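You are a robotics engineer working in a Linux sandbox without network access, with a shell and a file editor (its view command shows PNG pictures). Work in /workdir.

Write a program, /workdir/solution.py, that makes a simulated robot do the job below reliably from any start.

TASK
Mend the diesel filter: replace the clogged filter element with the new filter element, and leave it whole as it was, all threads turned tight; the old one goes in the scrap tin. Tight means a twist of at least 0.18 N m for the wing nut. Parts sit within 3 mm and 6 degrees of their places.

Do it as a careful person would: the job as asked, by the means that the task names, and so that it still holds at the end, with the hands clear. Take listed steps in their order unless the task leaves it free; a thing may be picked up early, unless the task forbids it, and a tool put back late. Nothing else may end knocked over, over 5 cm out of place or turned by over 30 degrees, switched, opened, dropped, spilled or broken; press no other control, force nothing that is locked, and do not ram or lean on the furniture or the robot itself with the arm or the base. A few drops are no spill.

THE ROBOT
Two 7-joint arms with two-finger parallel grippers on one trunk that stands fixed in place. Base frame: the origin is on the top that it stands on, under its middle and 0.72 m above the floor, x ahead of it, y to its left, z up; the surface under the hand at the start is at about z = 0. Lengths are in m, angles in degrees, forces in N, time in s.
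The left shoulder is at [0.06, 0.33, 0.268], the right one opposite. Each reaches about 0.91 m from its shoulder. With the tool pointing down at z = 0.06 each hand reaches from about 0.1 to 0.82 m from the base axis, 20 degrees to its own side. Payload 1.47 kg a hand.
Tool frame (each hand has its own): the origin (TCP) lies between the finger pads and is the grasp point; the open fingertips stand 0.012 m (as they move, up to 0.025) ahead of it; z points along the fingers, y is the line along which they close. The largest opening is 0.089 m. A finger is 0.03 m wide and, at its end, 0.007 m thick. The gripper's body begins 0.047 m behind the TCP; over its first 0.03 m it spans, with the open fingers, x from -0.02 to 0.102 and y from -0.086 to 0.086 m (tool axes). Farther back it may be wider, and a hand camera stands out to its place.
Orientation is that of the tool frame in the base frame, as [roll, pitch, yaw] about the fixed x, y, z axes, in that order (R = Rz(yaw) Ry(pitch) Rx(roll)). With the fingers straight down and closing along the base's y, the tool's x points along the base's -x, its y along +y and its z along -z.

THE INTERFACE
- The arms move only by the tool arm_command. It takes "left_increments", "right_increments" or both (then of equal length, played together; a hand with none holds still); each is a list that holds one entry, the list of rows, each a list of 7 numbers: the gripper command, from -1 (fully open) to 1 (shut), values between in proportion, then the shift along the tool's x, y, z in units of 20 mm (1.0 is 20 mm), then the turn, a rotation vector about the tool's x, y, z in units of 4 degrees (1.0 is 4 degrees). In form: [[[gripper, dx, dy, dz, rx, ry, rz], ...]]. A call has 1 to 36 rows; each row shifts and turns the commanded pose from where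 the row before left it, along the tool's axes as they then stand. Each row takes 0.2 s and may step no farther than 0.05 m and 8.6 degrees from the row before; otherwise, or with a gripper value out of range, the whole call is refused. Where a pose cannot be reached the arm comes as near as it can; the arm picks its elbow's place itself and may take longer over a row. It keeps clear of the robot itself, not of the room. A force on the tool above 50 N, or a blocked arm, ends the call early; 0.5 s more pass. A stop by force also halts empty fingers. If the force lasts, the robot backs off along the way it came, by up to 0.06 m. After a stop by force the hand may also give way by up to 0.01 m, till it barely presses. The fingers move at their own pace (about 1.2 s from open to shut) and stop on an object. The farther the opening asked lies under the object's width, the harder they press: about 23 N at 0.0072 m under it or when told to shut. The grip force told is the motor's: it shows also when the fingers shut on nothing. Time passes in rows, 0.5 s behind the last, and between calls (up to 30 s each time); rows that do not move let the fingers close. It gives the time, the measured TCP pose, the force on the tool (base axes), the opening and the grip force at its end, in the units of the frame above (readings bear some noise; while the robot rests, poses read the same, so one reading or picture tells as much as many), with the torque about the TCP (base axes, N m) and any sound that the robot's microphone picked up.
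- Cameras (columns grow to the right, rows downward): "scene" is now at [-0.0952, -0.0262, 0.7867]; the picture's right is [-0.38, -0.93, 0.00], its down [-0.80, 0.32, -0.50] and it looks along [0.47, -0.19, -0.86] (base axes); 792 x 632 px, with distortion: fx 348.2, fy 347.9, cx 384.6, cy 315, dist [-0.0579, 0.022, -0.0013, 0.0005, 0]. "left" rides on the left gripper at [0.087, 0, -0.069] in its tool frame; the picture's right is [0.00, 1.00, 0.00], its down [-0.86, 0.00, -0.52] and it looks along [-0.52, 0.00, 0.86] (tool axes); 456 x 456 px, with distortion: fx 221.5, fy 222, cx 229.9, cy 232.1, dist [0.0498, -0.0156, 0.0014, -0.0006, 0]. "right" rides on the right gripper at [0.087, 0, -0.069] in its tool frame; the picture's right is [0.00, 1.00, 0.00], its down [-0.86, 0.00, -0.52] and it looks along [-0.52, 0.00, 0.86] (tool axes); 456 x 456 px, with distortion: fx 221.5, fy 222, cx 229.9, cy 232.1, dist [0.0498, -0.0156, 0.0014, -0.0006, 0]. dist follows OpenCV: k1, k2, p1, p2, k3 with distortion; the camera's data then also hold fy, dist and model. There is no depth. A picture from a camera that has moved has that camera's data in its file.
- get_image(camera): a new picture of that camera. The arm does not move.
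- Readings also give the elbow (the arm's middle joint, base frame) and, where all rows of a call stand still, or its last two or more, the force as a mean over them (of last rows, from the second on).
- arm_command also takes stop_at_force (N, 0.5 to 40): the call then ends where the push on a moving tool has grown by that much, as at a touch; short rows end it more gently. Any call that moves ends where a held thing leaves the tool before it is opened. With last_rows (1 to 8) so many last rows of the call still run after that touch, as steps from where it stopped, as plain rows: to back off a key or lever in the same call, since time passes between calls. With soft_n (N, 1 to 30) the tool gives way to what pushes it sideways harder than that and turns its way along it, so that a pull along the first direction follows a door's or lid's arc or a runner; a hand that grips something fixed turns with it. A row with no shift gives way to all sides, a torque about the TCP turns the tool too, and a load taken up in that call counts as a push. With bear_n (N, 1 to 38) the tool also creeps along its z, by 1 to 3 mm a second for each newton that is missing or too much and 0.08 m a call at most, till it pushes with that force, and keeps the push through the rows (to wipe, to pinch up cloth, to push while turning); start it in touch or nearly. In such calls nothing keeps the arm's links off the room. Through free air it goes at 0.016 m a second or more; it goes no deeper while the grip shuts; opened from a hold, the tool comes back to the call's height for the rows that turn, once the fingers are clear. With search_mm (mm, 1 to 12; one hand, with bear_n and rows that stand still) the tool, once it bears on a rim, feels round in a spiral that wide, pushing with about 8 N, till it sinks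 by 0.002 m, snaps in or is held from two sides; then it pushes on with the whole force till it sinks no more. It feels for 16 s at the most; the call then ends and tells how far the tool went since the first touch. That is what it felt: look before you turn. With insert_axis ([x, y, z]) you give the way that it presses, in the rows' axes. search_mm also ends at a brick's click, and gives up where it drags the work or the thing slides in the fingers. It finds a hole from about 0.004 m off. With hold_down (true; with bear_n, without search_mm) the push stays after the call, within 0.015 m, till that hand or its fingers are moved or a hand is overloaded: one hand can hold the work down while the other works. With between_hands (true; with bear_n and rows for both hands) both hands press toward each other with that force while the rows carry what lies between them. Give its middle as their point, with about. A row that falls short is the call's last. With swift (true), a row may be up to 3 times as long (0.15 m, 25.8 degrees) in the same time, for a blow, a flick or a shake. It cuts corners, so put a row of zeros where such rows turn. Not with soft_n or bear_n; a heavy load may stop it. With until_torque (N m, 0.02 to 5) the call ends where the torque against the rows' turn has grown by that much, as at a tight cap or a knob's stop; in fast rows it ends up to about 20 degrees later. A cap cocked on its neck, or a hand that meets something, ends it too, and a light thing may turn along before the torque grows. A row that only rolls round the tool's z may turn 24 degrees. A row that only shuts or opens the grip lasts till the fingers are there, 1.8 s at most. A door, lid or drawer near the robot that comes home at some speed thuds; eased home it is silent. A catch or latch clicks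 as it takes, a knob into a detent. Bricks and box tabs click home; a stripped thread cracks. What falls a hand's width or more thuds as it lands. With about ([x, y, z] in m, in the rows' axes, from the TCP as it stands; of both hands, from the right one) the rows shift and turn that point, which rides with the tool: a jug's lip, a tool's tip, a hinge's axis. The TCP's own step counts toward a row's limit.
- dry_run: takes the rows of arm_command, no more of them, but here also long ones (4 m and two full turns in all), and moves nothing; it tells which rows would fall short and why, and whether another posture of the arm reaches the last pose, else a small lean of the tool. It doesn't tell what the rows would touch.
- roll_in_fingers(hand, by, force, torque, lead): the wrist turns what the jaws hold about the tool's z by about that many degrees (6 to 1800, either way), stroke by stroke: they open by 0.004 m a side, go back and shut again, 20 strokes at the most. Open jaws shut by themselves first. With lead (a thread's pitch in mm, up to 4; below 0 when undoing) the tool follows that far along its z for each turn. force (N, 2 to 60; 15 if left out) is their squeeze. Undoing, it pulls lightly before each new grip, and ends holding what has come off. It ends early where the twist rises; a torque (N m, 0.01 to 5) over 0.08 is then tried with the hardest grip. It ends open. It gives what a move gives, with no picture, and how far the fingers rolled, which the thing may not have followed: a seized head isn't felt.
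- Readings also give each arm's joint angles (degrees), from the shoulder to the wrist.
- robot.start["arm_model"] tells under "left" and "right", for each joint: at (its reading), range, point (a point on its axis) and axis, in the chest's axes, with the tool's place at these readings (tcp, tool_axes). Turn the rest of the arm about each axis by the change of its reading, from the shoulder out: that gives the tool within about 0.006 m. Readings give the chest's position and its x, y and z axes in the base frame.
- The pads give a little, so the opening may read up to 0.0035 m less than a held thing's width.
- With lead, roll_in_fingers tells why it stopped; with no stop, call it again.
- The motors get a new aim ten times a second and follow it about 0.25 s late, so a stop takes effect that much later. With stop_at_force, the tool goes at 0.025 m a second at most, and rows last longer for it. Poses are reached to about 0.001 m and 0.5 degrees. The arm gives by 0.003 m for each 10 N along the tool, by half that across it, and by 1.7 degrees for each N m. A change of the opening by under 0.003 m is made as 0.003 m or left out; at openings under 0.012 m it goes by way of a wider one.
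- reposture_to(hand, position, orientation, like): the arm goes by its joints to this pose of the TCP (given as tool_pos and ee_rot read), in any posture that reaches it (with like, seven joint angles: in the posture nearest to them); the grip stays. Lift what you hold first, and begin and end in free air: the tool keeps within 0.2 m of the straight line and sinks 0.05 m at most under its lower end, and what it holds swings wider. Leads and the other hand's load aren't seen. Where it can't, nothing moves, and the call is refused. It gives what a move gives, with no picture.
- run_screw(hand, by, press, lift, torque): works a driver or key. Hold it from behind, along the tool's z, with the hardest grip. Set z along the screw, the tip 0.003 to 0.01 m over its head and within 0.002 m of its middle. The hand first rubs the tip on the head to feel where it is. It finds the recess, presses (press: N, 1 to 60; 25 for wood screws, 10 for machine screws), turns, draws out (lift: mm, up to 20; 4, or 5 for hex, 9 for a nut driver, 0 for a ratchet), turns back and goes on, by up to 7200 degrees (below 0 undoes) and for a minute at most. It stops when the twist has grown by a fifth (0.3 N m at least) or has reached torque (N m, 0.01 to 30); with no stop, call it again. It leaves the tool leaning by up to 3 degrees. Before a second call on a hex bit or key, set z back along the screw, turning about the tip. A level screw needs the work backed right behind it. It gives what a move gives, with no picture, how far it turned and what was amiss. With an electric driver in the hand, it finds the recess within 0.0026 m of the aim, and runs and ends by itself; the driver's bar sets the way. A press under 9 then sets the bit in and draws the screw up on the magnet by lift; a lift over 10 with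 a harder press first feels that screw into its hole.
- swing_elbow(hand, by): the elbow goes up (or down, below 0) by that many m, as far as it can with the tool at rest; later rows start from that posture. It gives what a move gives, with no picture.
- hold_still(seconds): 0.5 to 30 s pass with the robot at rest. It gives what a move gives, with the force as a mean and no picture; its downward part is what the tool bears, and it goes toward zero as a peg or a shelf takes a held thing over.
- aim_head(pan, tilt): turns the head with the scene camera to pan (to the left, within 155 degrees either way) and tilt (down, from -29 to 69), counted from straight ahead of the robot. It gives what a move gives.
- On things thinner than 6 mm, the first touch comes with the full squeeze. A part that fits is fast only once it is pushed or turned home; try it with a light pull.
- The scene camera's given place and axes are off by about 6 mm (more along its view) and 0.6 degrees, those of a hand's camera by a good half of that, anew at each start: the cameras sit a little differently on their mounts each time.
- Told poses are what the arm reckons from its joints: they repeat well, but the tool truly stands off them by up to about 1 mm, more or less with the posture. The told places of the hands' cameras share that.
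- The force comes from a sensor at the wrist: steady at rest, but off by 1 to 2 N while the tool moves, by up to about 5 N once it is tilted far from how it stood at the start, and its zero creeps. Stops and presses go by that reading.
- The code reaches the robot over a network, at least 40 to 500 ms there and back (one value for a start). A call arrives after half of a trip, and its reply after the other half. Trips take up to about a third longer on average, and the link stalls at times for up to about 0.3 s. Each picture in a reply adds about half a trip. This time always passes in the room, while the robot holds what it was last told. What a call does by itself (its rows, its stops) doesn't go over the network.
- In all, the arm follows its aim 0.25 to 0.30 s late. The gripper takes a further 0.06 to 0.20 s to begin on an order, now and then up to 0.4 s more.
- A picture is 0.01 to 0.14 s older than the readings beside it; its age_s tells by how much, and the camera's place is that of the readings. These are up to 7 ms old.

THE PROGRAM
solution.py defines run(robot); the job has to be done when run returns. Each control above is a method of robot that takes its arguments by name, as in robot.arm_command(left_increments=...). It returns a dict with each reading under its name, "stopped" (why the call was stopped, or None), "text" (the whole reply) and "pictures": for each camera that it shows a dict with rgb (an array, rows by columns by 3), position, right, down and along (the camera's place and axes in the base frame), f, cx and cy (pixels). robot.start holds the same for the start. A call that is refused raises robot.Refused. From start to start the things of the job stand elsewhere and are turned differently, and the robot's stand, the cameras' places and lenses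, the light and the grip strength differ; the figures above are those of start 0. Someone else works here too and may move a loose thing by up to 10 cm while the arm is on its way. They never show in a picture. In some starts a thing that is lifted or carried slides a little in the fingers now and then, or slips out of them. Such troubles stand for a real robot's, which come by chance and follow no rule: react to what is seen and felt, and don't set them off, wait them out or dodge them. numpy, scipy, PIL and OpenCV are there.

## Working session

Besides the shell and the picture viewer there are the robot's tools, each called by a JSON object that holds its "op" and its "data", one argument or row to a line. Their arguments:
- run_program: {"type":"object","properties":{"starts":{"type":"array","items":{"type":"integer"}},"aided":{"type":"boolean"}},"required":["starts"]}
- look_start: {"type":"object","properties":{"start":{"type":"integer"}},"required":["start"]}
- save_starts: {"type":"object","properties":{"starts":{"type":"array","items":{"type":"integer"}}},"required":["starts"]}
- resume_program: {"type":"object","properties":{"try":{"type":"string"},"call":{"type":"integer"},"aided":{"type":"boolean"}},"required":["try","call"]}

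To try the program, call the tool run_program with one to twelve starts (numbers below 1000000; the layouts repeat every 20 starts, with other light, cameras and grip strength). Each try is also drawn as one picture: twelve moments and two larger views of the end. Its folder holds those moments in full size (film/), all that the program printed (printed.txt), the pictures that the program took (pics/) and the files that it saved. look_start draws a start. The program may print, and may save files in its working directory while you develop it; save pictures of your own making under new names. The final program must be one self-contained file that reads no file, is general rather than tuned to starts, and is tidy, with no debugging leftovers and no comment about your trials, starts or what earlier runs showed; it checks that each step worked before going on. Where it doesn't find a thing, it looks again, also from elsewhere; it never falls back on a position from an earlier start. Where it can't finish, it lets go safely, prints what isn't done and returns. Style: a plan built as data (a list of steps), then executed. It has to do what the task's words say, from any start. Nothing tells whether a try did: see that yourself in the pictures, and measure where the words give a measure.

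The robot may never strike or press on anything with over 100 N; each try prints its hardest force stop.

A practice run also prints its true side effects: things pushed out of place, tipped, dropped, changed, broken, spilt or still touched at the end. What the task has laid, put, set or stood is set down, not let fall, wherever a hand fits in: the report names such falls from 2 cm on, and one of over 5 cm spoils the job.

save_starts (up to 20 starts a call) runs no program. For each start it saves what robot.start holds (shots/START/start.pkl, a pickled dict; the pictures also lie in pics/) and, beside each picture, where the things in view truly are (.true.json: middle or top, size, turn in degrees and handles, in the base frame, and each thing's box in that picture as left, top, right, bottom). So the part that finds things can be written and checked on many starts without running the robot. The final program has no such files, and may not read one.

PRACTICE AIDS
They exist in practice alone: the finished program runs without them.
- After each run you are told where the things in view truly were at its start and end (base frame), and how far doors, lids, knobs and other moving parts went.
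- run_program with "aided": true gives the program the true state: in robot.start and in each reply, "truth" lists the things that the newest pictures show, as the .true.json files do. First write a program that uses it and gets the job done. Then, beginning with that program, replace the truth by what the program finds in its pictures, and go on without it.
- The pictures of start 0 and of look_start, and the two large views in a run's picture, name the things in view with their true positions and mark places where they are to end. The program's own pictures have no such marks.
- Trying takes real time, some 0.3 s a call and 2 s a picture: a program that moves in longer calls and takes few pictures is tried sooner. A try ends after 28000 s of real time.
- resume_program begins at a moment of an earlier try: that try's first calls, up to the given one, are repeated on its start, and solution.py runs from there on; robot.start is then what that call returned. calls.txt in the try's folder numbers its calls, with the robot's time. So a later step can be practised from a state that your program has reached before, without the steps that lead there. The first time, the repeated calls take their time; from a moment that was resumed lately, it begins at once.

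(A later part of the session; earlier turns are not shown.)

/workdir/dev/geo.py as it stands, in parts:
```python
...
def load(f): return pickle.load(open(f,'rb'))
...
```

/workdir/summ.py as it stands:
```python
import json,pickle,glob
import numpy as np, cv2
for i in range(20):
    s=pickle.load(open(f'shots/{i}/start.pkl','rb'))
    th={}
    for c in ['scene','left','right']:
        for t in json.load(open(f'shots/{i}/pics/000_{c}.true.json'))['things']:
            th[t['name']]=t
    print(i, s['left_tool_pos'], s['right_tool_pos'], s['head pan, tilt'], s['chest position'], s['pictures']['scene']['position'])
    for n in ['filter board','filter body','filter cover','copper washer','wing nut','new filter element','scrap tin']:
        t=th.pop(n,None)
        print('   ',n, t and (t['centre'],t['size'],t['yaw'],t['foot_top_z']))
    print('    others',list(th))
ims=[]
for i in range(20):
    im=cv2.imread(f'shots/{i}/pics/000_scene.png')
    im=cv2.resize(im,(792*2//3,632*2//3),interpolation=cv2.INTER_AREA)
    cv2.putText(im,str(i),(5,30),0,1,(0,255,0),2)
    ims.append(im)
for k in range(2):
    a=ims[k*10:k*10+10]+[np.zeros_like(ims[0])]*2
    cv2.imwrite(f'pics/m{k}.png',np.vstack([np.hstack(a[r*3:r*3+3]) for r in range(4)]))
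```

View /workdir/pics/m1.png

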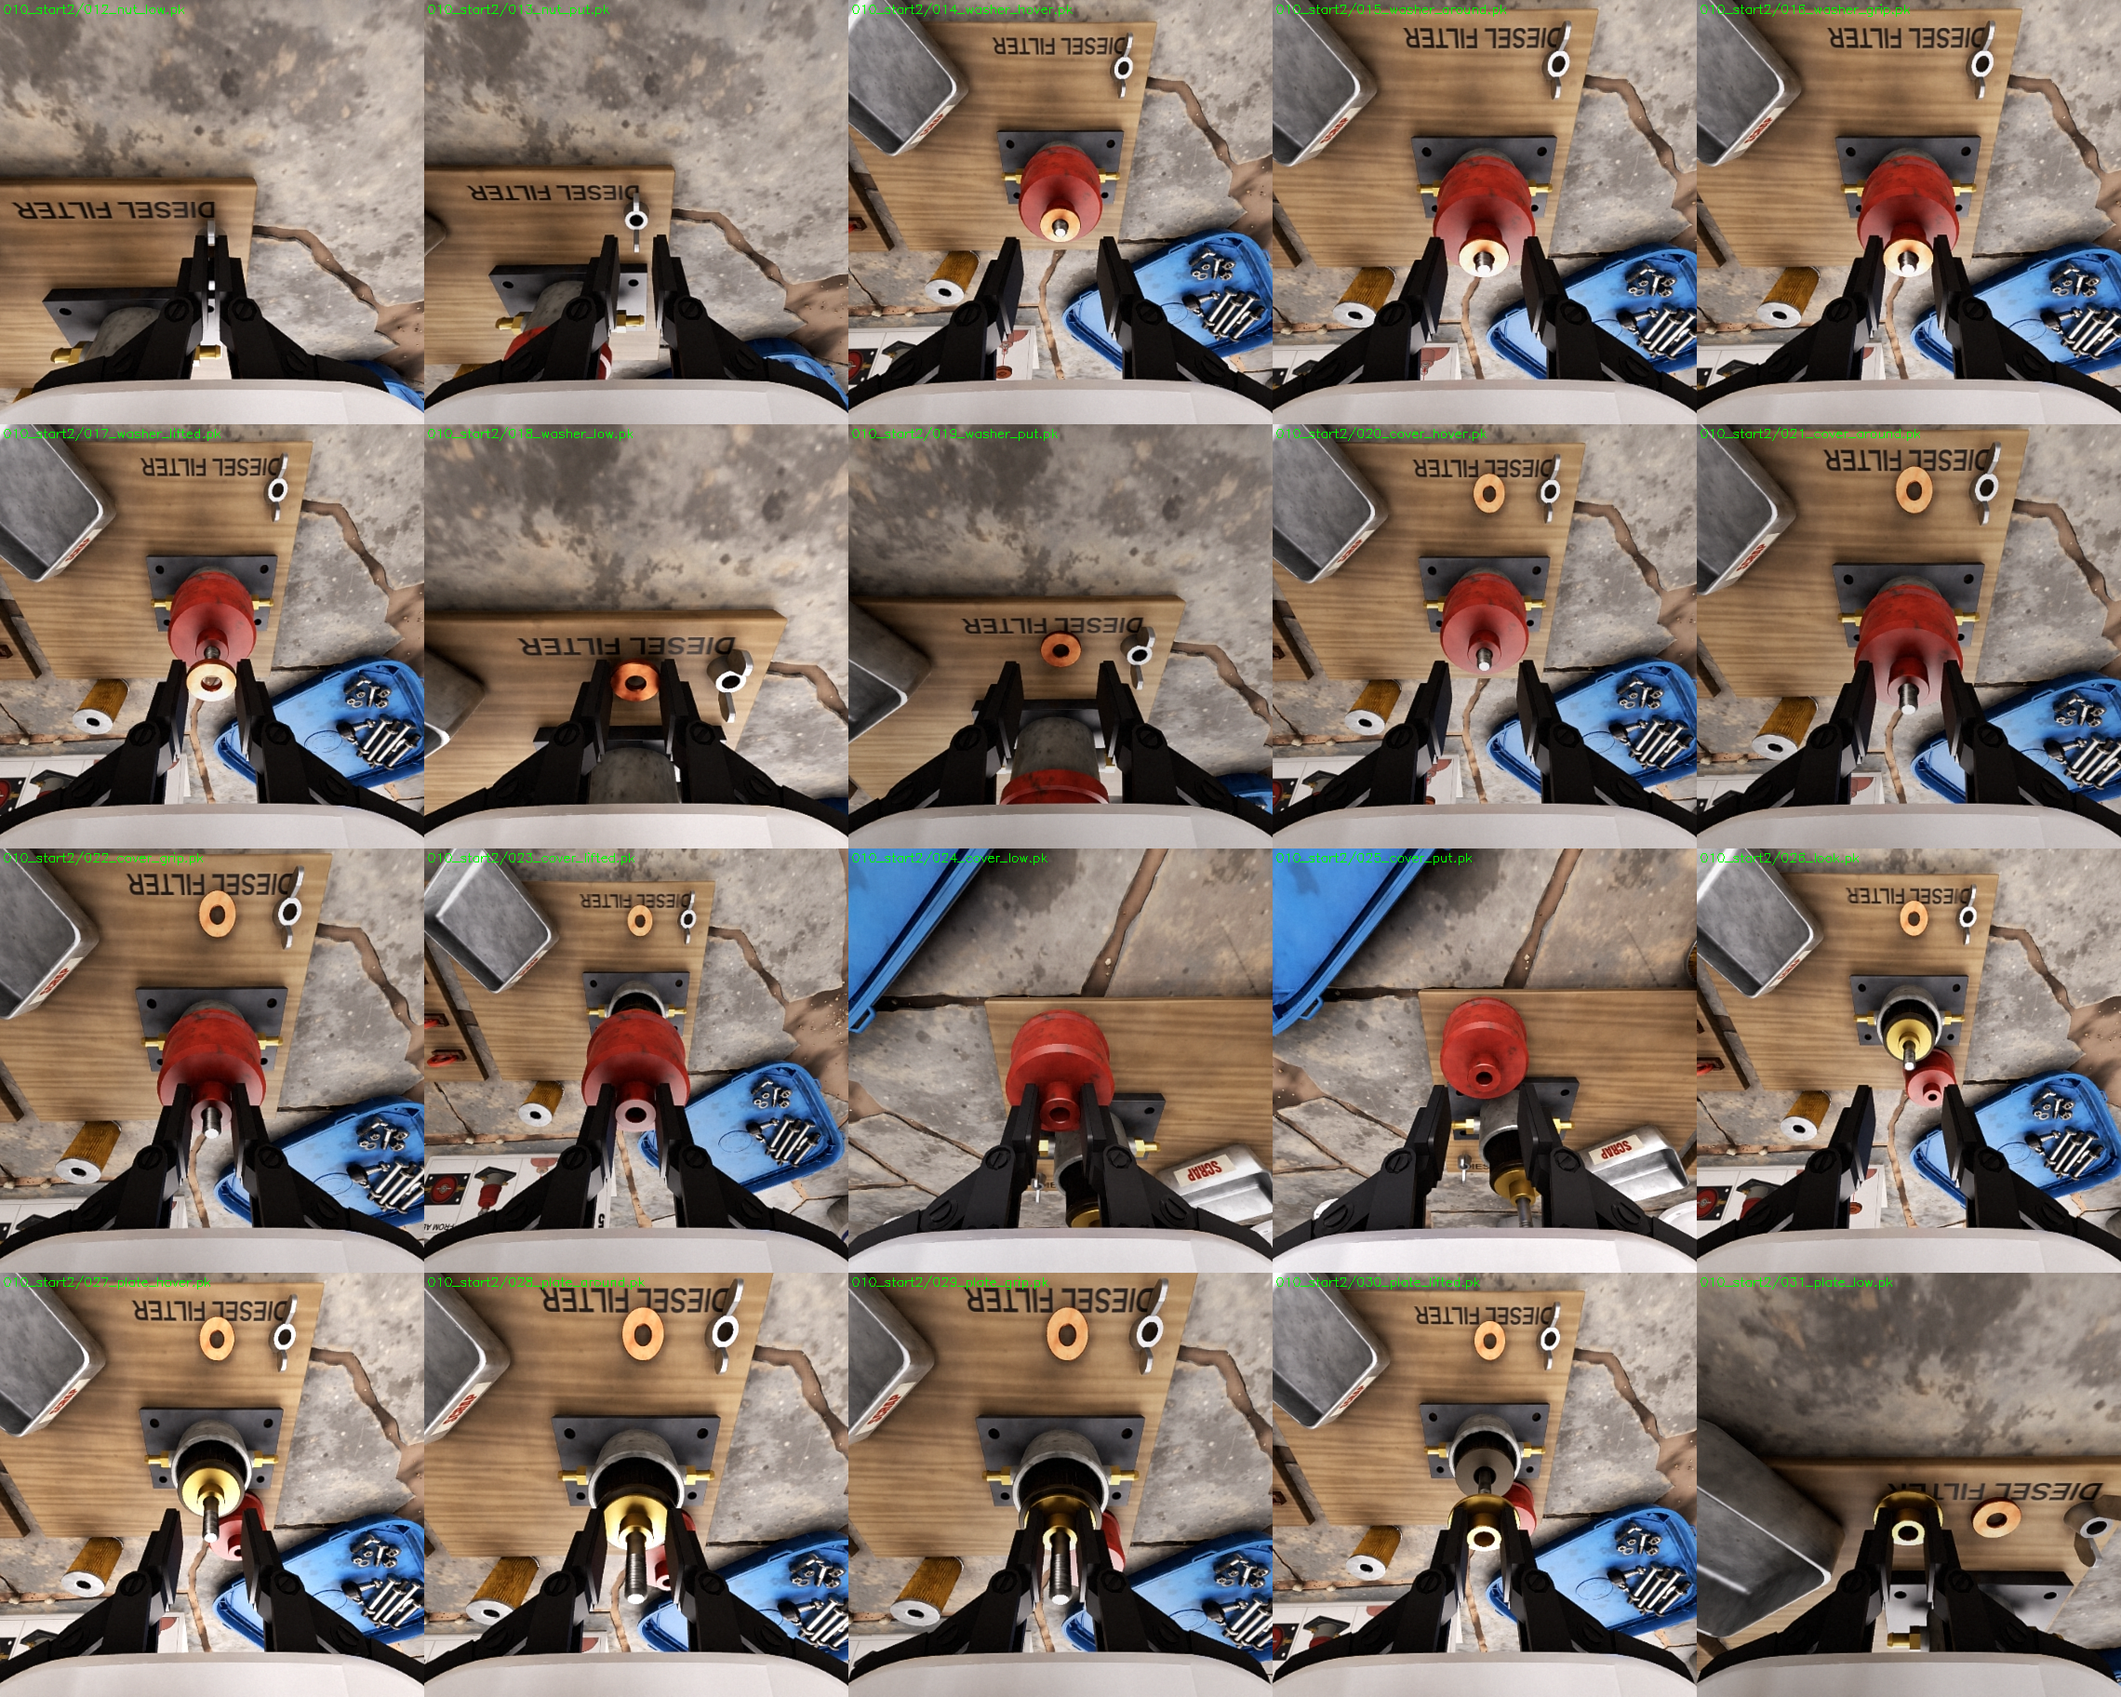

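View /workdir/pics/m2.png

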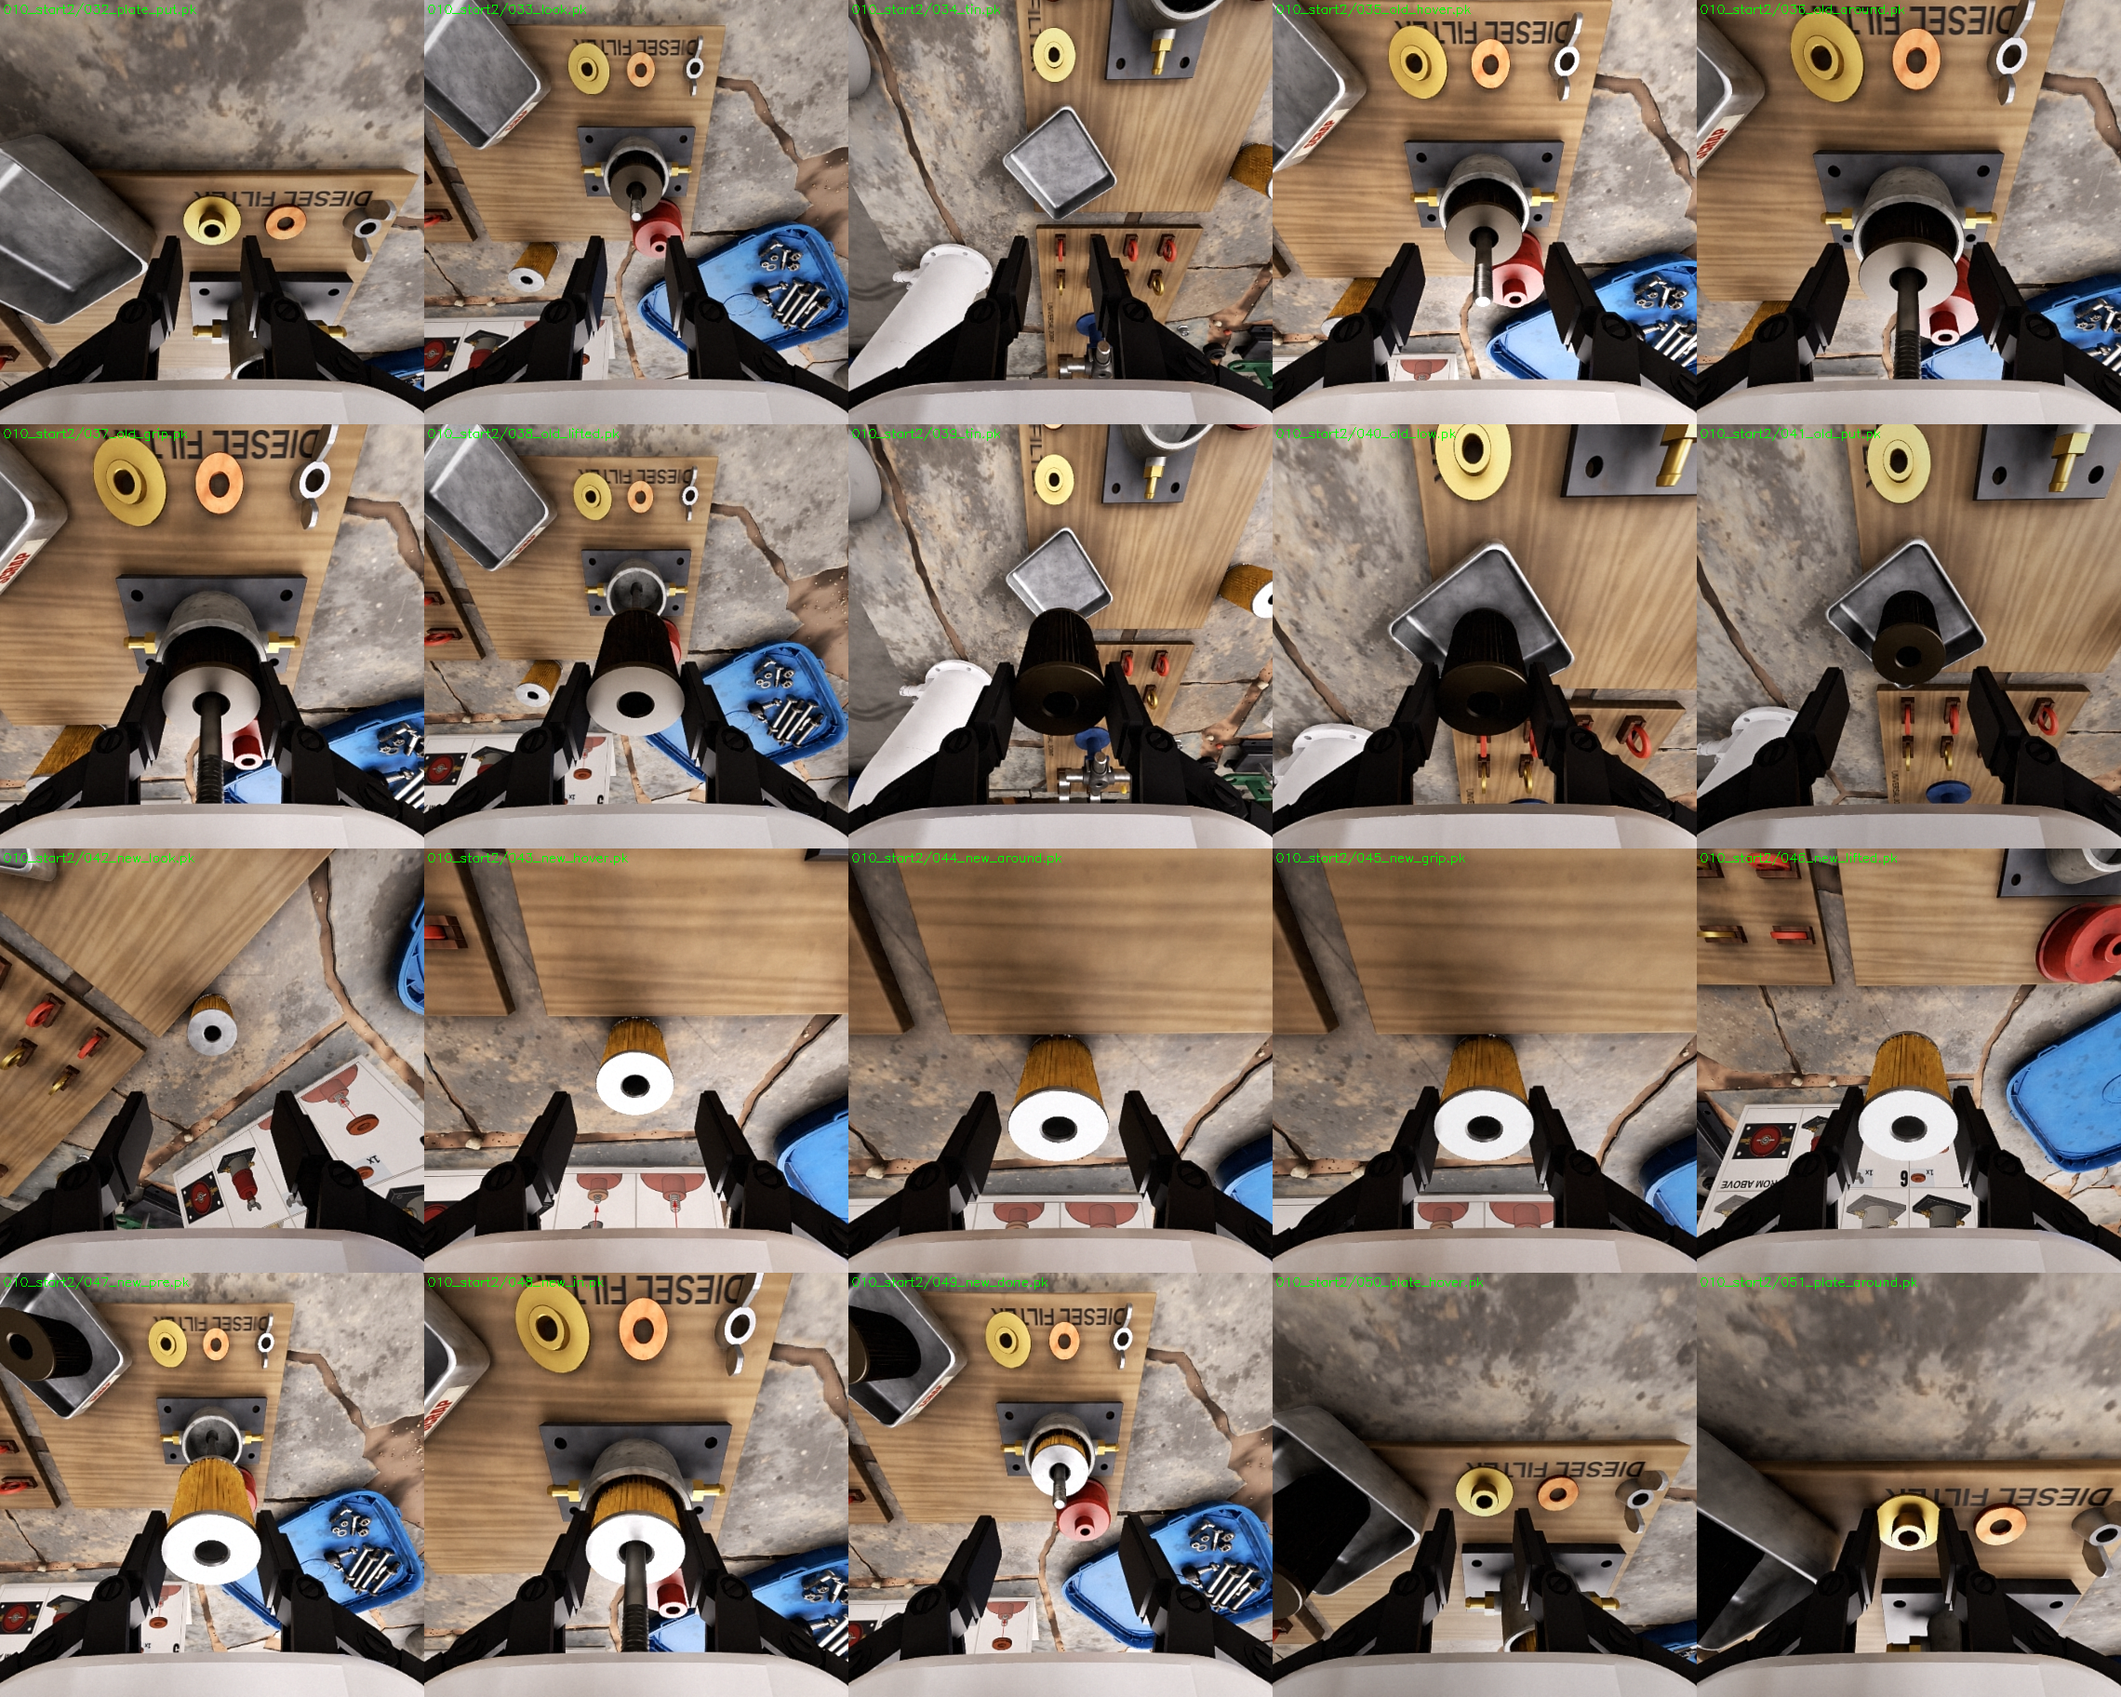

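View /workdir/pics/m3.png

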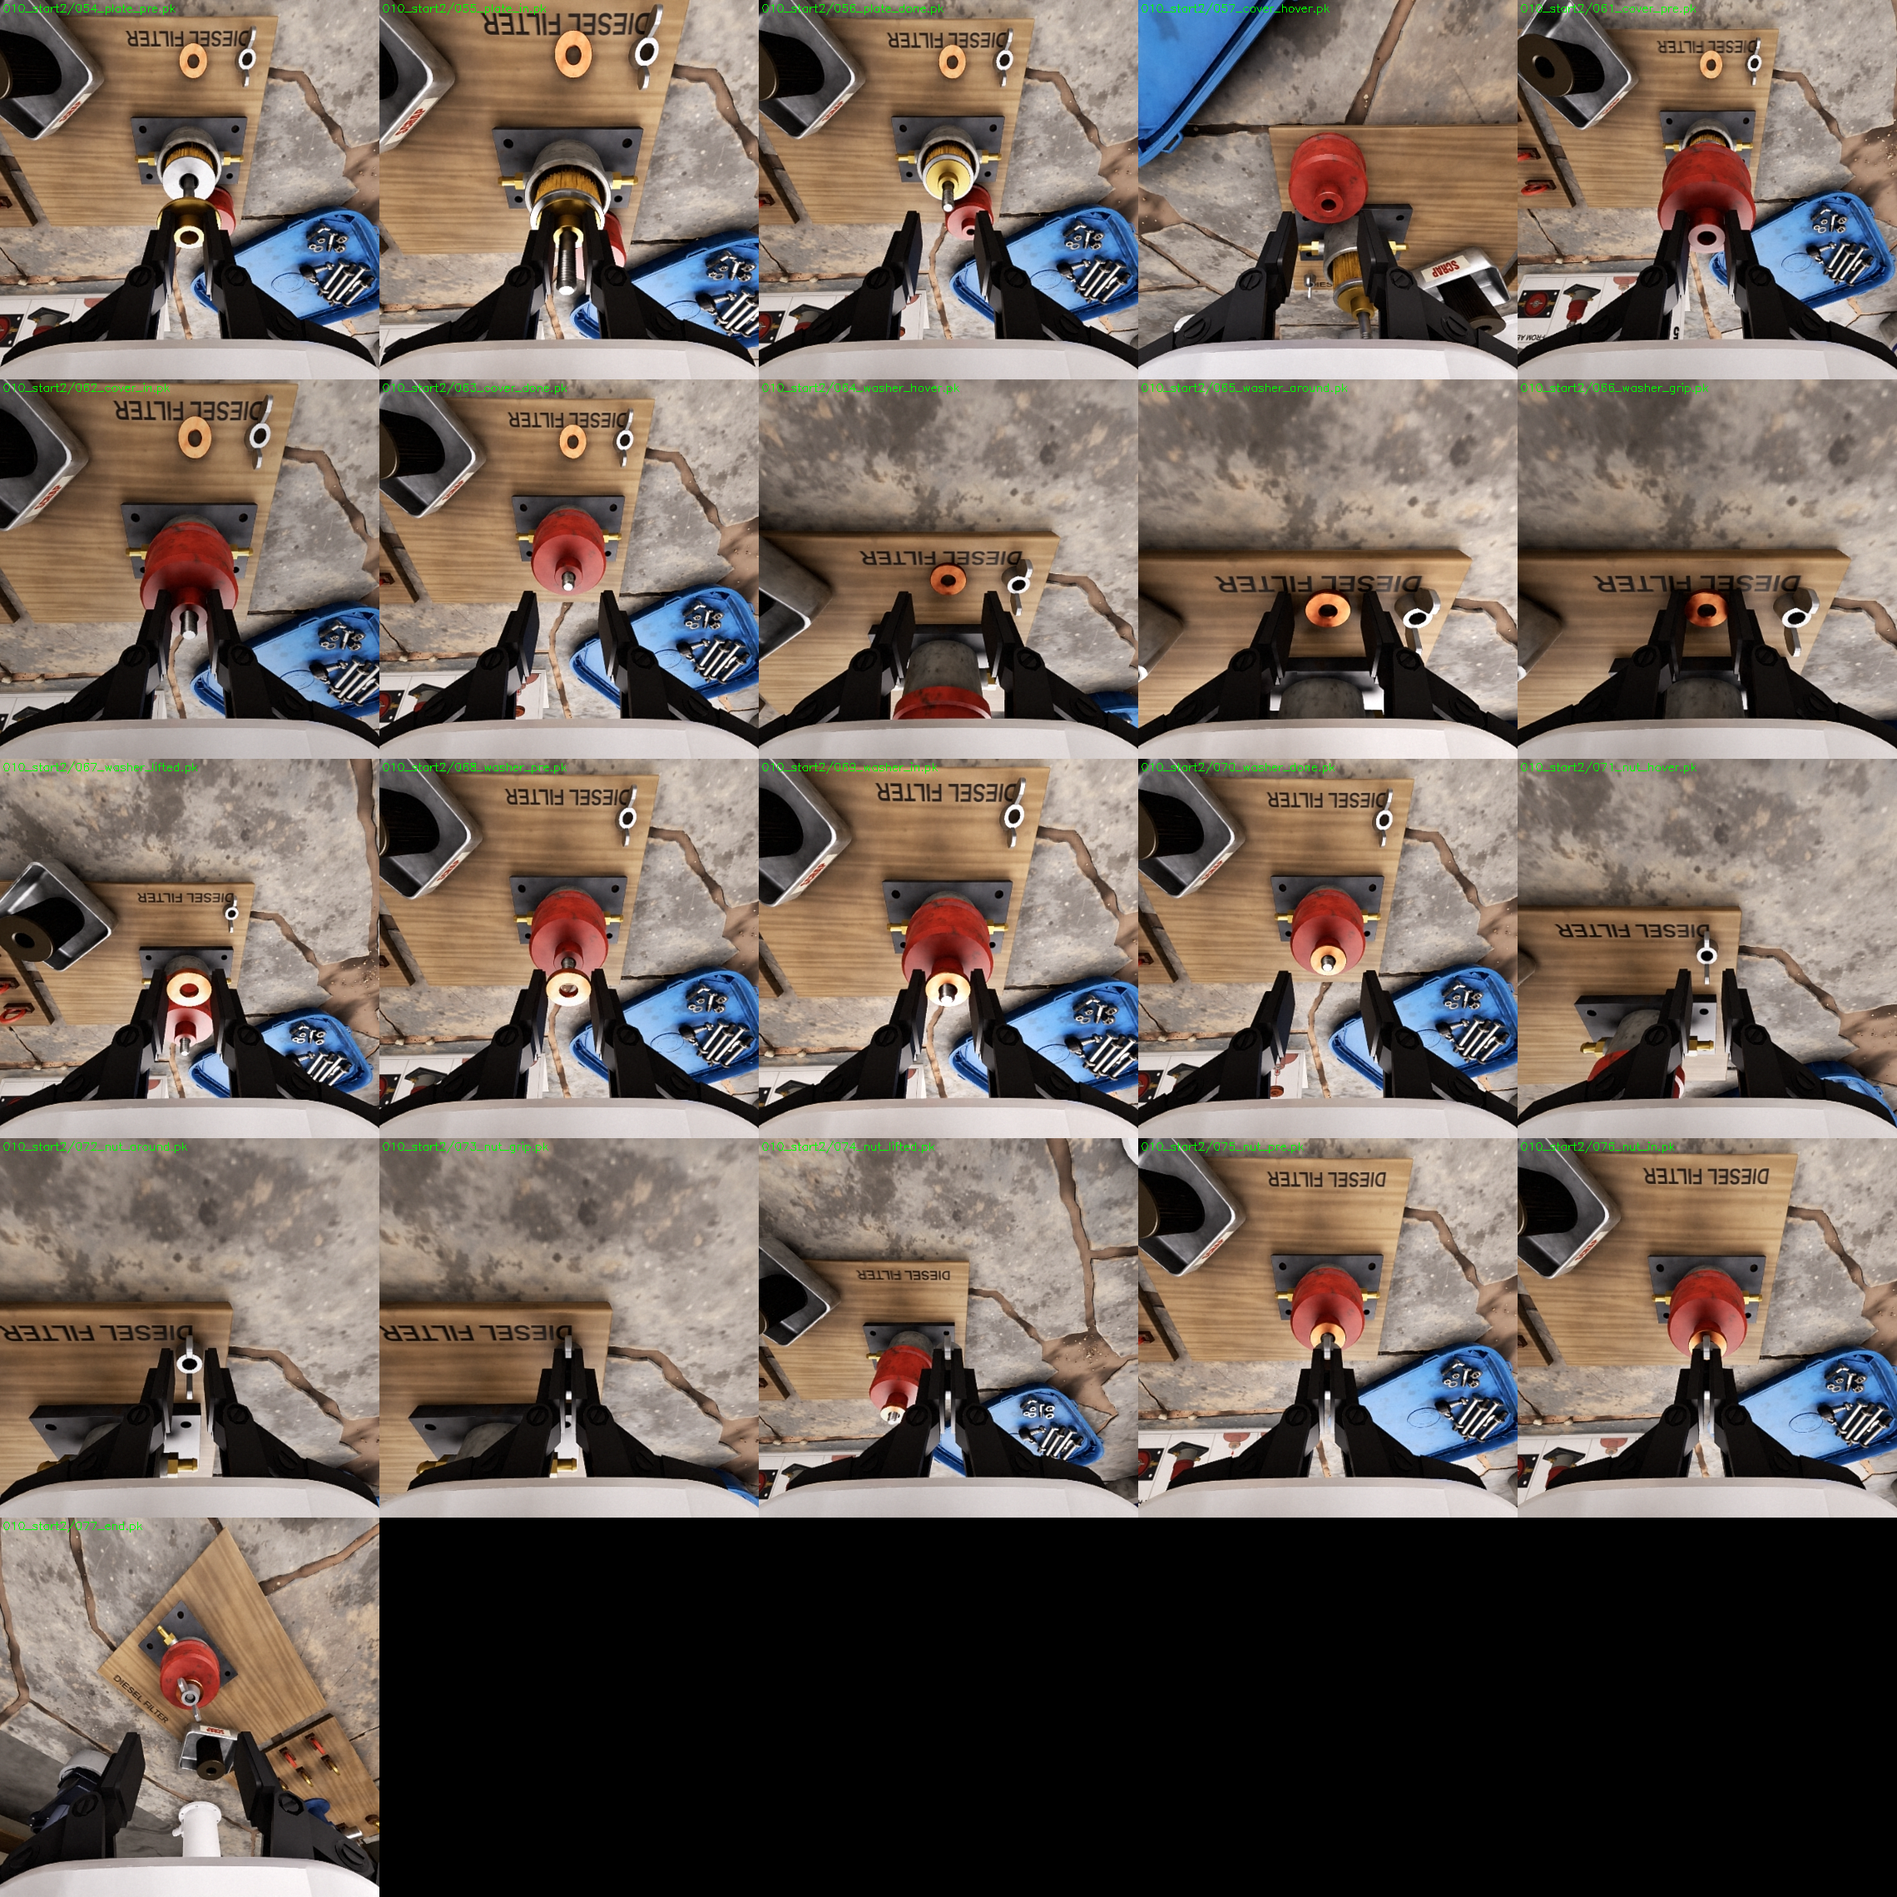

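```bash
cd /workdir; grep -ho "stopped[^|]*\|[a-z ]*commanded pose[^|]*\|right hand out of reach[^|]*" runs/*/printed.txt | cut -c1-260 | sed 's/[0-9.]\+/N/g' | sort | uniq -c | sort -rn | head -20; python3 - <<'E'
import pickle,glob
s=pickle.load(open('shots/3/start.pkl','rb'))
print(s.keys()); print(s['pictures']['right'].keys())
d=pickle.load(open('runs/010_start2/004_cal.pk','rb'))
print(d['rep']['text'][:1500]); print({k:v for k,v in d['pic'].items() if k!='rgb'})
for n,t in d['all'].items(): print(t)
E
python3 summ.py 2>/dev/null | head -30
```

```text
     38 stopped in row N (right hand): the force on the tool changed by as much as was asked; the commanded pose now lies on the row's line, as far along as the tool got
      3 stopped in row N (right hand): the force on the tool passed its limit at N N (the readings are from after the stop); the commanded pose is now the measured one
      1 stopped': None, 'text': 'right hand would fall short: row N (row N: the arm is stretched; short by N m and N degrees; no clear posture reaches the last pose from here)', 'right hand would fall short': 'row N (row N: the arm is stretched; short by N m
      1 stopped': None, 'text': 'every row is in reach', 'every row is in reach': '', 'truth': [{'name': 'new filter element', 'centre': [N, -N, N], 'size': [N, N, N], 'yaw': N, 'tilt': N, 'foot_top_z': [N, N]}, {'name': 'filter cover'
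      1 stopped': None, 'text': "right hand would fall short: row N (row N: the arm would meet the robot's body; short by N m and N degrees; another posture of the arm reaches the last pose)", 'right hand would fall short': "row N (row N: the arm would meet the
      1 stopped', 'text', 'time_s', 'left_tool_pos', 'left_ee_rot', 'left_force', 'left_torque', 'left_width', 'left_finger_force', 'left_joint angles', 'left_elbow', 'right_tool_pos', 'right_ee_rot', 'right_force', 'right_torque', 'right_width', 'right_finger_force',
      1 stopped in row N (right hand): the torque grew by the amount asked; the commanded pose is now the measured one
      1 right hand out of reach, approached as far as the arm can: row N (row N: the arm is stretched; short by N m and N degrees)
dict_keys(['stopped', 'text', 'time_s', 'left_tool_pos', 'left_ee_rot', 'left_force', 'left_torque', 'left_width', 'left_finger_force', 'left_joint angles', 'left_elbow', 'right_tool_pos', 'right_ee_rot', 'right_force', 'right_torque', 'right_width', 'right_finger_force', 'right_joint angles', 'right_elbow', 'chest position', 'chest axes', 'head pan, tilt', 'pictures', 'arm_model'])
dict_keys(['position', 'right', 'down', 'along', 'f', 'cx', 'cy', 'fy', 'dist', 'model', 'age_s', 'rgb'])
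time_s: 10.4
left_tool_pos: [0.2494, 0.5207, 0.4203]
left_ee_rot: [-180.0, 0.0, 180.0]
left_force: [-0.1, 0.0, 0.0]
left_torque: [0.0, -0.02, 0.01]
left_width: 0.0888
left_finger_force: 0.1
left_joint angles: [59.9, -72.1, -31.7, 110.7, -41.1, 130.4, -160.4]
left_elbow: [-0.0492, 0.5731, 0.4011]
right_tool_pos: [0.3504, 0.0418, 0.2195]
right_ee_rot: [-179.9, 0.1, 90.2]
right_force: [-0.1, 0.1, 0.2]
right_torque: [-0.01, -0.03, 0.0]
right_width: 0.0888
right_finger_force: 0.1
right_joint angles: [56.0, 1.1, -4.1, 117.1, 0.1, 62.0, -38.3]
right_elbow: [0.0951, -0.2839, 0.5599]
right joints allow a turn about the tool's z of: [210.0, -130.0]
chest position: [-0.0001, -0.0001, 0.268]
chest axes: [[1.0, 0.0, 0.0], [0.0, 1.0, 0.0], [0.0, 0.0, 1.0]]
head pan, tilt: [-13.6, 59.4]
{'position': array([0.3506, 0.1285, 0.2897]), 'right': array([ 1.    ,  0.0045, -0.0018]), 'down': array([ 0.0048, -0.8546,  0.5192]), 'along': array([ 8.000e-04, -5.192e-01, -8.547e-01]), 'f': 221.5, 'cx': 229.9, 'cy': 232.1, 'fy': 222.0, 'dist': array([ 0.0498, -0.0156,  0.0014, -0.0006,  0.    ]), 'model': 'radial', 'age_s': 0.023}
{'name': 'new filter element', 'centre': [0.514, -0.126, 0.035], 'size': [0.052, 0.052, 0.07], 'yaw': 54.0, 'tilt': 0, 'foot_top_z': [0.0, 0.07]}
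{'name': 'filter cover', 'centre': [0.35, 0.041, 0.106], 'size': [0.08, 0.08, 0.069], 'yaw': -90.0, 'tilt': 0, 'foot_top_z': [0.071, 0.14]}
{'name': 'copper washer', 'centre': [0.35, 0.041, 0.143], 'size': [0.03, 0.029, 0.005], 'yaw': -90.0, 'tilt': 0, 'foot_top_z': [0.14, 0.145]}
{'name': 'wing nut', 'centre': [0.35, 0.041, 0.157], 'size': [0.049, 0.021, 0.024], 'yaw': -90.0, 'tilt': 0, 'foot_top_z': [0.145, 0.169]}
{'name': 'scrap tin', 'centre': [0.257, -0.121, 0.033], 'size': [0.11, 0.1, 0.035], 'yaw': 126.0, 'tilt': 0, 'foot_top_z': [0.015, 0.05]}
{'name': 'rubber seal', 'centre': [0.255, -0.259, 0.033], 'size': [0.035, 0.035, 0.006], 'yaw': -90.0, 'tilt': 90, 'foot_top_z': [0.014, 0.051]}
{'name': 'filter body', 'centre': [0.35, 0.041, 0.084], 'size': [0.14, 0.09, 0.138], 'yaw': -90.0, 'tilt': 0, 'foot_top_z': [0.015, 0.153]}
{'name': 'filter board', 'centre': [0.35, -0.034, 0.008], 'size': [0.328, 0.27, 0.015], 'yaw': -90.0, 'tilt': 0, 'foot_top_z': [0.0, 0.015]}
{'name': 'dust ring', 'centre': [0.429, -0.339, 0.033], 'size': [0.036, 0.036, 0.005], 'yaw': -90.0, 'tilt': 90, 'foot_top_z': [0.014, 0.052]}
{'name': 'lorry joint cross', 'centre': [0.33, -0.486, 0.094], 'size': [0.128, 0.128, 0.034], 'yaw': -90.0, 'tilt': 0, 'foot_top_z': [0.077, 0.111]}
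{'name': 'pebble', 'centre': [0.654, -0.266, 0.004], 'size': [0.016, 0.014, 0.009], 'yaw': -71.0, 'tilt': 0, 'foot_top_z': [0.0, 0.009]}
{'name': 'thick short bolt', 'centre': [0.502, 0.269, 0.011], 'size': [0.02, 0.017, 0.042], 'yaw': 67.0, 'tilt': 96, 'foot_top_z': [0.0, 0.022]}
{'name': 'small nut', 'centre': [0.542, 0.276, 0.007], 'size': [0.015, 0.013, 0.007], 'yaw': -50.0, 'tilt': 0, 'foot_top_z': [0.004, 0.011]}
{'name': 'thin short bolt', 'centre': [0.528, 0.305, 0.009], 'size': [0.015, 0.013, 0.055], 'yaw': 105.0, 'tilt': 93, 'foot_top_z': [0.001, 0.017]}
{'name': 'flat washer', 'centre': [0.553, 0.293, 0.005], 'size': [0.018, 0.018, 0.002], 'yaw': -90.0, 'tilt': 0, 'foot_top_z': [0.004, 0.006]}
0 [0.3811, 0.0905, 0.4213] [0.3267, -0.2159, 0.3978] [-22.0, 59.8] [-0.0002, -0.0002, 0.2679] [-0.0952 -0.0262  0.7867]
    filter board ([0.3, -0.084, 0.008], [0.328, 0.27, 0.015], -90.0, [0.0, 0.015])
    filter body ([0.3, -0.009, 0.084], [0.14, 0.09, 0.138], -90.0, [0.015, 0.153])
    filter cover ([0.3, -0.009, 0.106], [0.08, 0.08, 0.069], -90.0, [0.071, 0.14])
    copper washer ([0.3, -0.009, 0.143], [0.03, 0.029, 0.005], -90.0, [0.14, 0.145])
    wing nut ([0.3, -0.009, 0.157], [0.049, 0.021, 0.024], -90.0, [0.145, 0.169])
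    new filter element ([0.406, -0.204, 0.05], [0.052, 0.052, 0.07], 57.0, [0.015, 0.085])
    scrap tin ([0.24, -0.184, 0.033], [0.11, 0.1, 0.035], -90.0, [0.015, 0.05])
    others ['rubber seal', 'dust ring', 'thick short bolt']
1 [0.3668, 0.283, 0.3613] [0.3919, -0.0015, 0.4239] [3.8, 62.8] [0.0, 0.0001, 0.268] [-0.0942  0.0044  0.7832]
    filter board ([0.3, 0.066, 0.008], [0.328, 0.27, 0.015], -90.0, [0.0, 0.015])
    filter body ([0.3, 0.141, 0.084], [0.14, 0.09, 0.138], -90.0, [0.015, 0.153])
    filter cover ([0.3, 0.141, 0.106], [0.08, 0.08, 0.069], -90.0, [0.071, 0.14])
    copper washer ([0.3, 0.141, 0.143], [0.03, 0.029, 0.005], -90.0, [0.14, 0.145])
    wing nut ([0.3, 0.141, 0.157], [0.049, 0.021, 0.024], -90.0, [0.145, 0.169])
    new filter element ([0.514, -0.031, 0.025], [0.052, 0.052, 0.07], -86.0, [-0.012, 0.062])
    scrap tin ([0.143, -0.044, 0.028], [0.11, 0.1, 0.035], 94.0, [0.0, 0.056])
    others ['thick short bolt', 'small nut', 'thin short bolt', 'big nut', 'flat washer', 'ball stud', 'ball joint']
2 [0.3739, 0.1168, 0.3882] [0.3599, -0.1543, 0.359] [-13.6, 59.4] [-0.0001, -0.0001, 0.268] [-0.0917 -0.0166  0.7872]
    filter board ([0.35, -0.034, 0.008], [0.328, 0.27, 0.015], -90.0, [0.0, 0.015])
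    filter body ([0.35, 0.041, 0.084], [0.14, 0.09, 0.138], -90.0, [0.015, 0.153])
    filter cover ([0.35, 0.041, 0.106], [0.08, 0.08, 0.069], -90.0, [0.071, 0.14])
    copper washer ([0.35, 0.041, 0.143], [0.03, 0.029, 0.005], -90.0, [0.14, 0.145])
    wing nut ([0.35, 0.041, 0.157], [0.049, 0.021, 0.024], -90.0, [0.145, 0.169])
    new filter element ([0.514, -0.126, 0.035], [0.052, 0.052, 0.07], 54.0, [0.0, 0.07])
    scrap tin ([0.257, -0.121, 0.033], [0.11, 0.1, 0.035], 126.0, [0.015, 0.05])
    others ['rubber seal', 'dust ring', 'lorry joint cross']
3 [0.3502, 0.302, 0.3762] [0.3821, -0.0853, 0.3693] [10.6, 59.9] [0.0, -0.0001, 0.268] [-0.0915  0.0129  0.7866]
    filter board ([0.35, 0.066, 0.008], [0.328, 0.27, 0.015], -90.0, [0.0, 0.015])
    filter body ([0.35, 0.141, 0.084], [0.14, 0.09, 0.138], -90.0, [0.015, 0.153])
```

```bash
cd /workdir; python3 - <<'E'
import pickle,glob,json,numpy as np
from scipy.spatial.transform import Rotation as Rot
for i in range(20):
    s=pickle.load(open(f'shots/{i}/start.pkl','rb'))
    T={}
    for f in glob.glob(f'shots/{i}/pics/*.true.json'):
        j=json.load(open(f)); 
        for t in (j if isinstance(j,list) else j.get('things',j.get('truth'))): T[t['name']]=t
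    F=np.array(T['filter body']['centre'])
    n=T.get('new filter element'); t=T.get('scrap tin')
    p=s['pictures']['right']; R=Rot.from_euler('xyz',s['right_ee_rot'],degrees=True).as_matrix()
    m=R.T@(p['position']-s['right_tool_pos'])
    print(i,F[:2],'new',np.round(np.array(n['centre'])-F*[1,1,0],3),n['tilt'],n['yaw'] if n['tilt']>45 else '','tin',np.round(np.array(t['centre'])-F*[1,1,0],3),t['yaw'],t['tilt'],'| mount',np.round(m*1000,1),np.round(R.T@p['along'],3),p['f'],p['rgb'].shape[:2],'| R',np.round(s['right_tool_pos'],2),'L',np.round(s['left_tool_pos'],2))
E
```

```text
0 [ 0.3   -0.009] new [ 0.106 -0.195  0.05 ] 0  tin [-0.06  -0.175  0.033] -90.0 0 | mount [ 86.   -0.1 -71. ] [-0.515  0.001  0.857] 221.5 (456, 456) | R [ 0.33 -0.22  0.4 ] L [0.38 0.09 0.42]
1 [0.3   0.141] new [ 0.214 -0.172  0.025] 90 -86.0 tin [-0.157 -0.185  0.028] 94.0 12 | mount [ 86.4  -0.5 -71.1] [-0.517 -0.001  0.856] 221.5 (456, 456) | R [ 0.39 -0.    0.42] L [0.37 0.28 0.36]
2 [0.35  0.041] new [ 0.164 -0.167  0.035] 0  tin [-0.093 -0.162  0.033] 126.0 0 | mount [ 86.2   0.  -70.5] [-0.517  0.001  0.856] 221.5 (456, 456) | R [ 0.36 -0.15  0.36] L [0.37 0.12 0.39]
3 [0.35  0.141] new [ 0.214 -0.174  0.026] 90 -104.0 tin [-0.099 -0.178  0.033] 30.0 0 | mount [ 86.9   0.4 -70.2] [-0.519  0.     0.855] 221.5 (456, 456) | R [ 0.38 -0.09  0.37] L [0.35 0.3  0.38]
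4 [0.35  0.191] new [ 0.208 -0.164  0.025] 90 84.0 tin [-0.045 -0.175  0.033] -107.0 0 | mount [ 86.6   0.5 -70.4] [-0.518  0.001  0.855] 221.5 (456, 456) | R [ 0.46 -0.    0.36] L [0.4  0.46 0.42]Traceback (most recent call last):
  File "<stdin>", line 9, in <module>
KeyError: 'filter body'
```

```bash
cd /workdir; python3 - <<'E'
import pickle,glob,json,numpy as np
from scipy.spatial.transform import Rotation as Rot
for i in range(4,20):
    s=pickle.load(open(f'shots/{i}/start.pkl','rb'))
    T={}
    for f in glob.glob(f'shots/{i}/pics/*.true.json'):
        j=json.load(open(f)); 
        for t in (j if isinstance(j,list) else j.get('things',j.get('truth'))): T[t['name']]=t
    F=np.array((T.get('filter body') or T.get('filter cover'))['centre'])
    n=T.get('new filter element'); t=T.get('scrap tin')
    p=s['pictures']['right']; R=Rot.from_euler('xyz',s['right_ee_rot'],degrees=True).as_matrix()
    m=R.T@(p['position']-s['right_tool_pos'])
    print(i,F[:2],'new',np.round(np.array(n['centre'])-F*[1,1,0],3),n['tilt'],n['yaw'] if n['tilt']>45 else '','tin',np.round(np.array(t['centre'])-F*[1,1,0],3),t['yaw'],t['tilt'],'|',np.round(m*1000,1),p['f'],'| R',np.round(s['right_tool_pos'],2),'L',np.round(s['left_tool_pos'],2))
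E
```

```text
4 [0.35  0.191] new [ 0.208 -0.164  0.025] 90 84.0 tin [-0.045 -0.175  0.033] -107.0 0 | [ 86.6   0.5 -70.4] 221.5 | R [ 0.46 -0.    0.36] L [0.4  0.46 0.42]
5 [0.35  0.091] new [ 0.087 -0.116  0.05 ] 0  tin [-0.16  -0.155  0.028] 114.0 9 | [ 86.6  -0.7 -70.8] 221.5 | R [ 0.38 -0.1   0.4 ] L [0.41 0.32 0.36]
6 [0.35  0.091] new [ 0.211 -0.169  0.025] 90 -84.0 tin [-0.084 -0.177  0.033] 28.0 0 | [ 87.   -0.3 -70.5] 221.5 | R [ 0.38 -0.11  0.41] L [0.35 0.17 0.37]
7 [0.3   0.041] new [ 0.103 -0.168  0.05 ] 0  tin [-0.104 -0.167  0.033] 148.0 0 | [ 86.1   0.2 -71. ] 221.5 | R [ 0.35 -0.18  0.36] L [0.35 0.18 0.39]
8 [0.35  0.091] new [ 0.089 -0.114  0.05 ] 0  tin [-0.06  -0.175  0.033] -90.0 0 | [ 87.1   0.4 -70.9] 221.5 | R [ 0.38 -0.1   0.36] L [0.34 0.19 0.41]
9 [0.35  0.041] new [ 0.079 -0.119  0.05 ] 0  tin [-0.076 -0.193  0.033] 96.0 0 | [ 87.2  -0.  -70.7] 221.5 | R [ 0.35 -0.18  0.33] L [0.36 0.15 0.32]
10 [0.35  0.091] new [ 0.169 -0.181  0.035] 0  tin [ 0.043 -0.179  0.033] 22.0 0 | [ 86.8  -0.8 -71.3] 221.5 | R [ 0.38 -0.08  0.4 ] L [0.36 0.16 0.38]
11 [0.3   0.041] new [ 0.092 -0.156  0.05 ] 0  tin [-0.06  -0.175  0.033] -90.0 0 | [ 87.4  -0.1 -70.8] 221.5 | R [ 0.36 -0.15  0.33] L [0.36 0.15 0.39]
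12 [0.3   0.091] new [ 0.092 -0.207  0.05 ] 0  tin [-0.06  -0.175  0.033] -90.0 0 | [ 87.1   0.2 -70.6] 221.5 | R [ 0.38 -0.08  0.33] L [0.35 0.17 0.4 ]
13 [0.35  0.091] new [ 0.103 -0.11   0.05 ] 0  tin [-0.095 -0.176  0.033] 160.0 0 | [ 86.6   0.8 -70.6] 221.5 | R [ 0.38 -0.11  0.33] L [0.33 0.22 0.4 ]
14 [0.35  0.091] new [ 0.199 -0.106  0.025] 90 95.0 tin [-0.052 -0.183  0.033] -79.0 0 | [ 87.3  -0.2 -70.7] 221.5 | R [ 0.38 -0.08  0.32] L [0.34 0.19 0.39]
15 [0.3   0.091] new [ 0.088 -0.221  0.05 ] 0  tin [-0.154 -0.185  0.029] -104.0 11 | [ 87.3  -0.4 -70.6] 221.5 | R [ 0.37 -0.14  0.41] L [0.38 0.26 0.39]
16 [0.3   0.091] new [ 0.199 -0.207  0.025] 90 -87.0 tin [-0.09  -0.186  0.033] -81.0 0 | [ 86.3   0.4 -70.3] 221.5 | R [ 0.37 -0.13  0.41] L [0.37 0.27 0.35]
17 [0.35  0.141] new [ 0.194 -0.204  0.025] 90 86.0 tin [-0.06  -0.175  0.033] -90.0 0 | [ 87.    0.3 -70.8] 221.5 | R [ 0.46 -0.03  0.36] L [0.33 0.21 0.41]
18 [0.35  0.191] new [ 0.102 -0.178  0.05 ] 0  tin [-0.115 -0.169  0.033] 98.0 0 | [ 87.2   0.4 -70.5] 221.5 | R [0.46 0.03 0.33] L [0.39 0.46 0.32]
19 [0.3   0.091] new [ 0.113 -0.178  0.05 ] 0  tin [-0.073 -0.167  0.033] -152.0 0 | [ 86.7  -0.7 -70.3] 221.5 | R [ 0.38 -0.1   0.41] L [0.39 0.25 0.39]
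```

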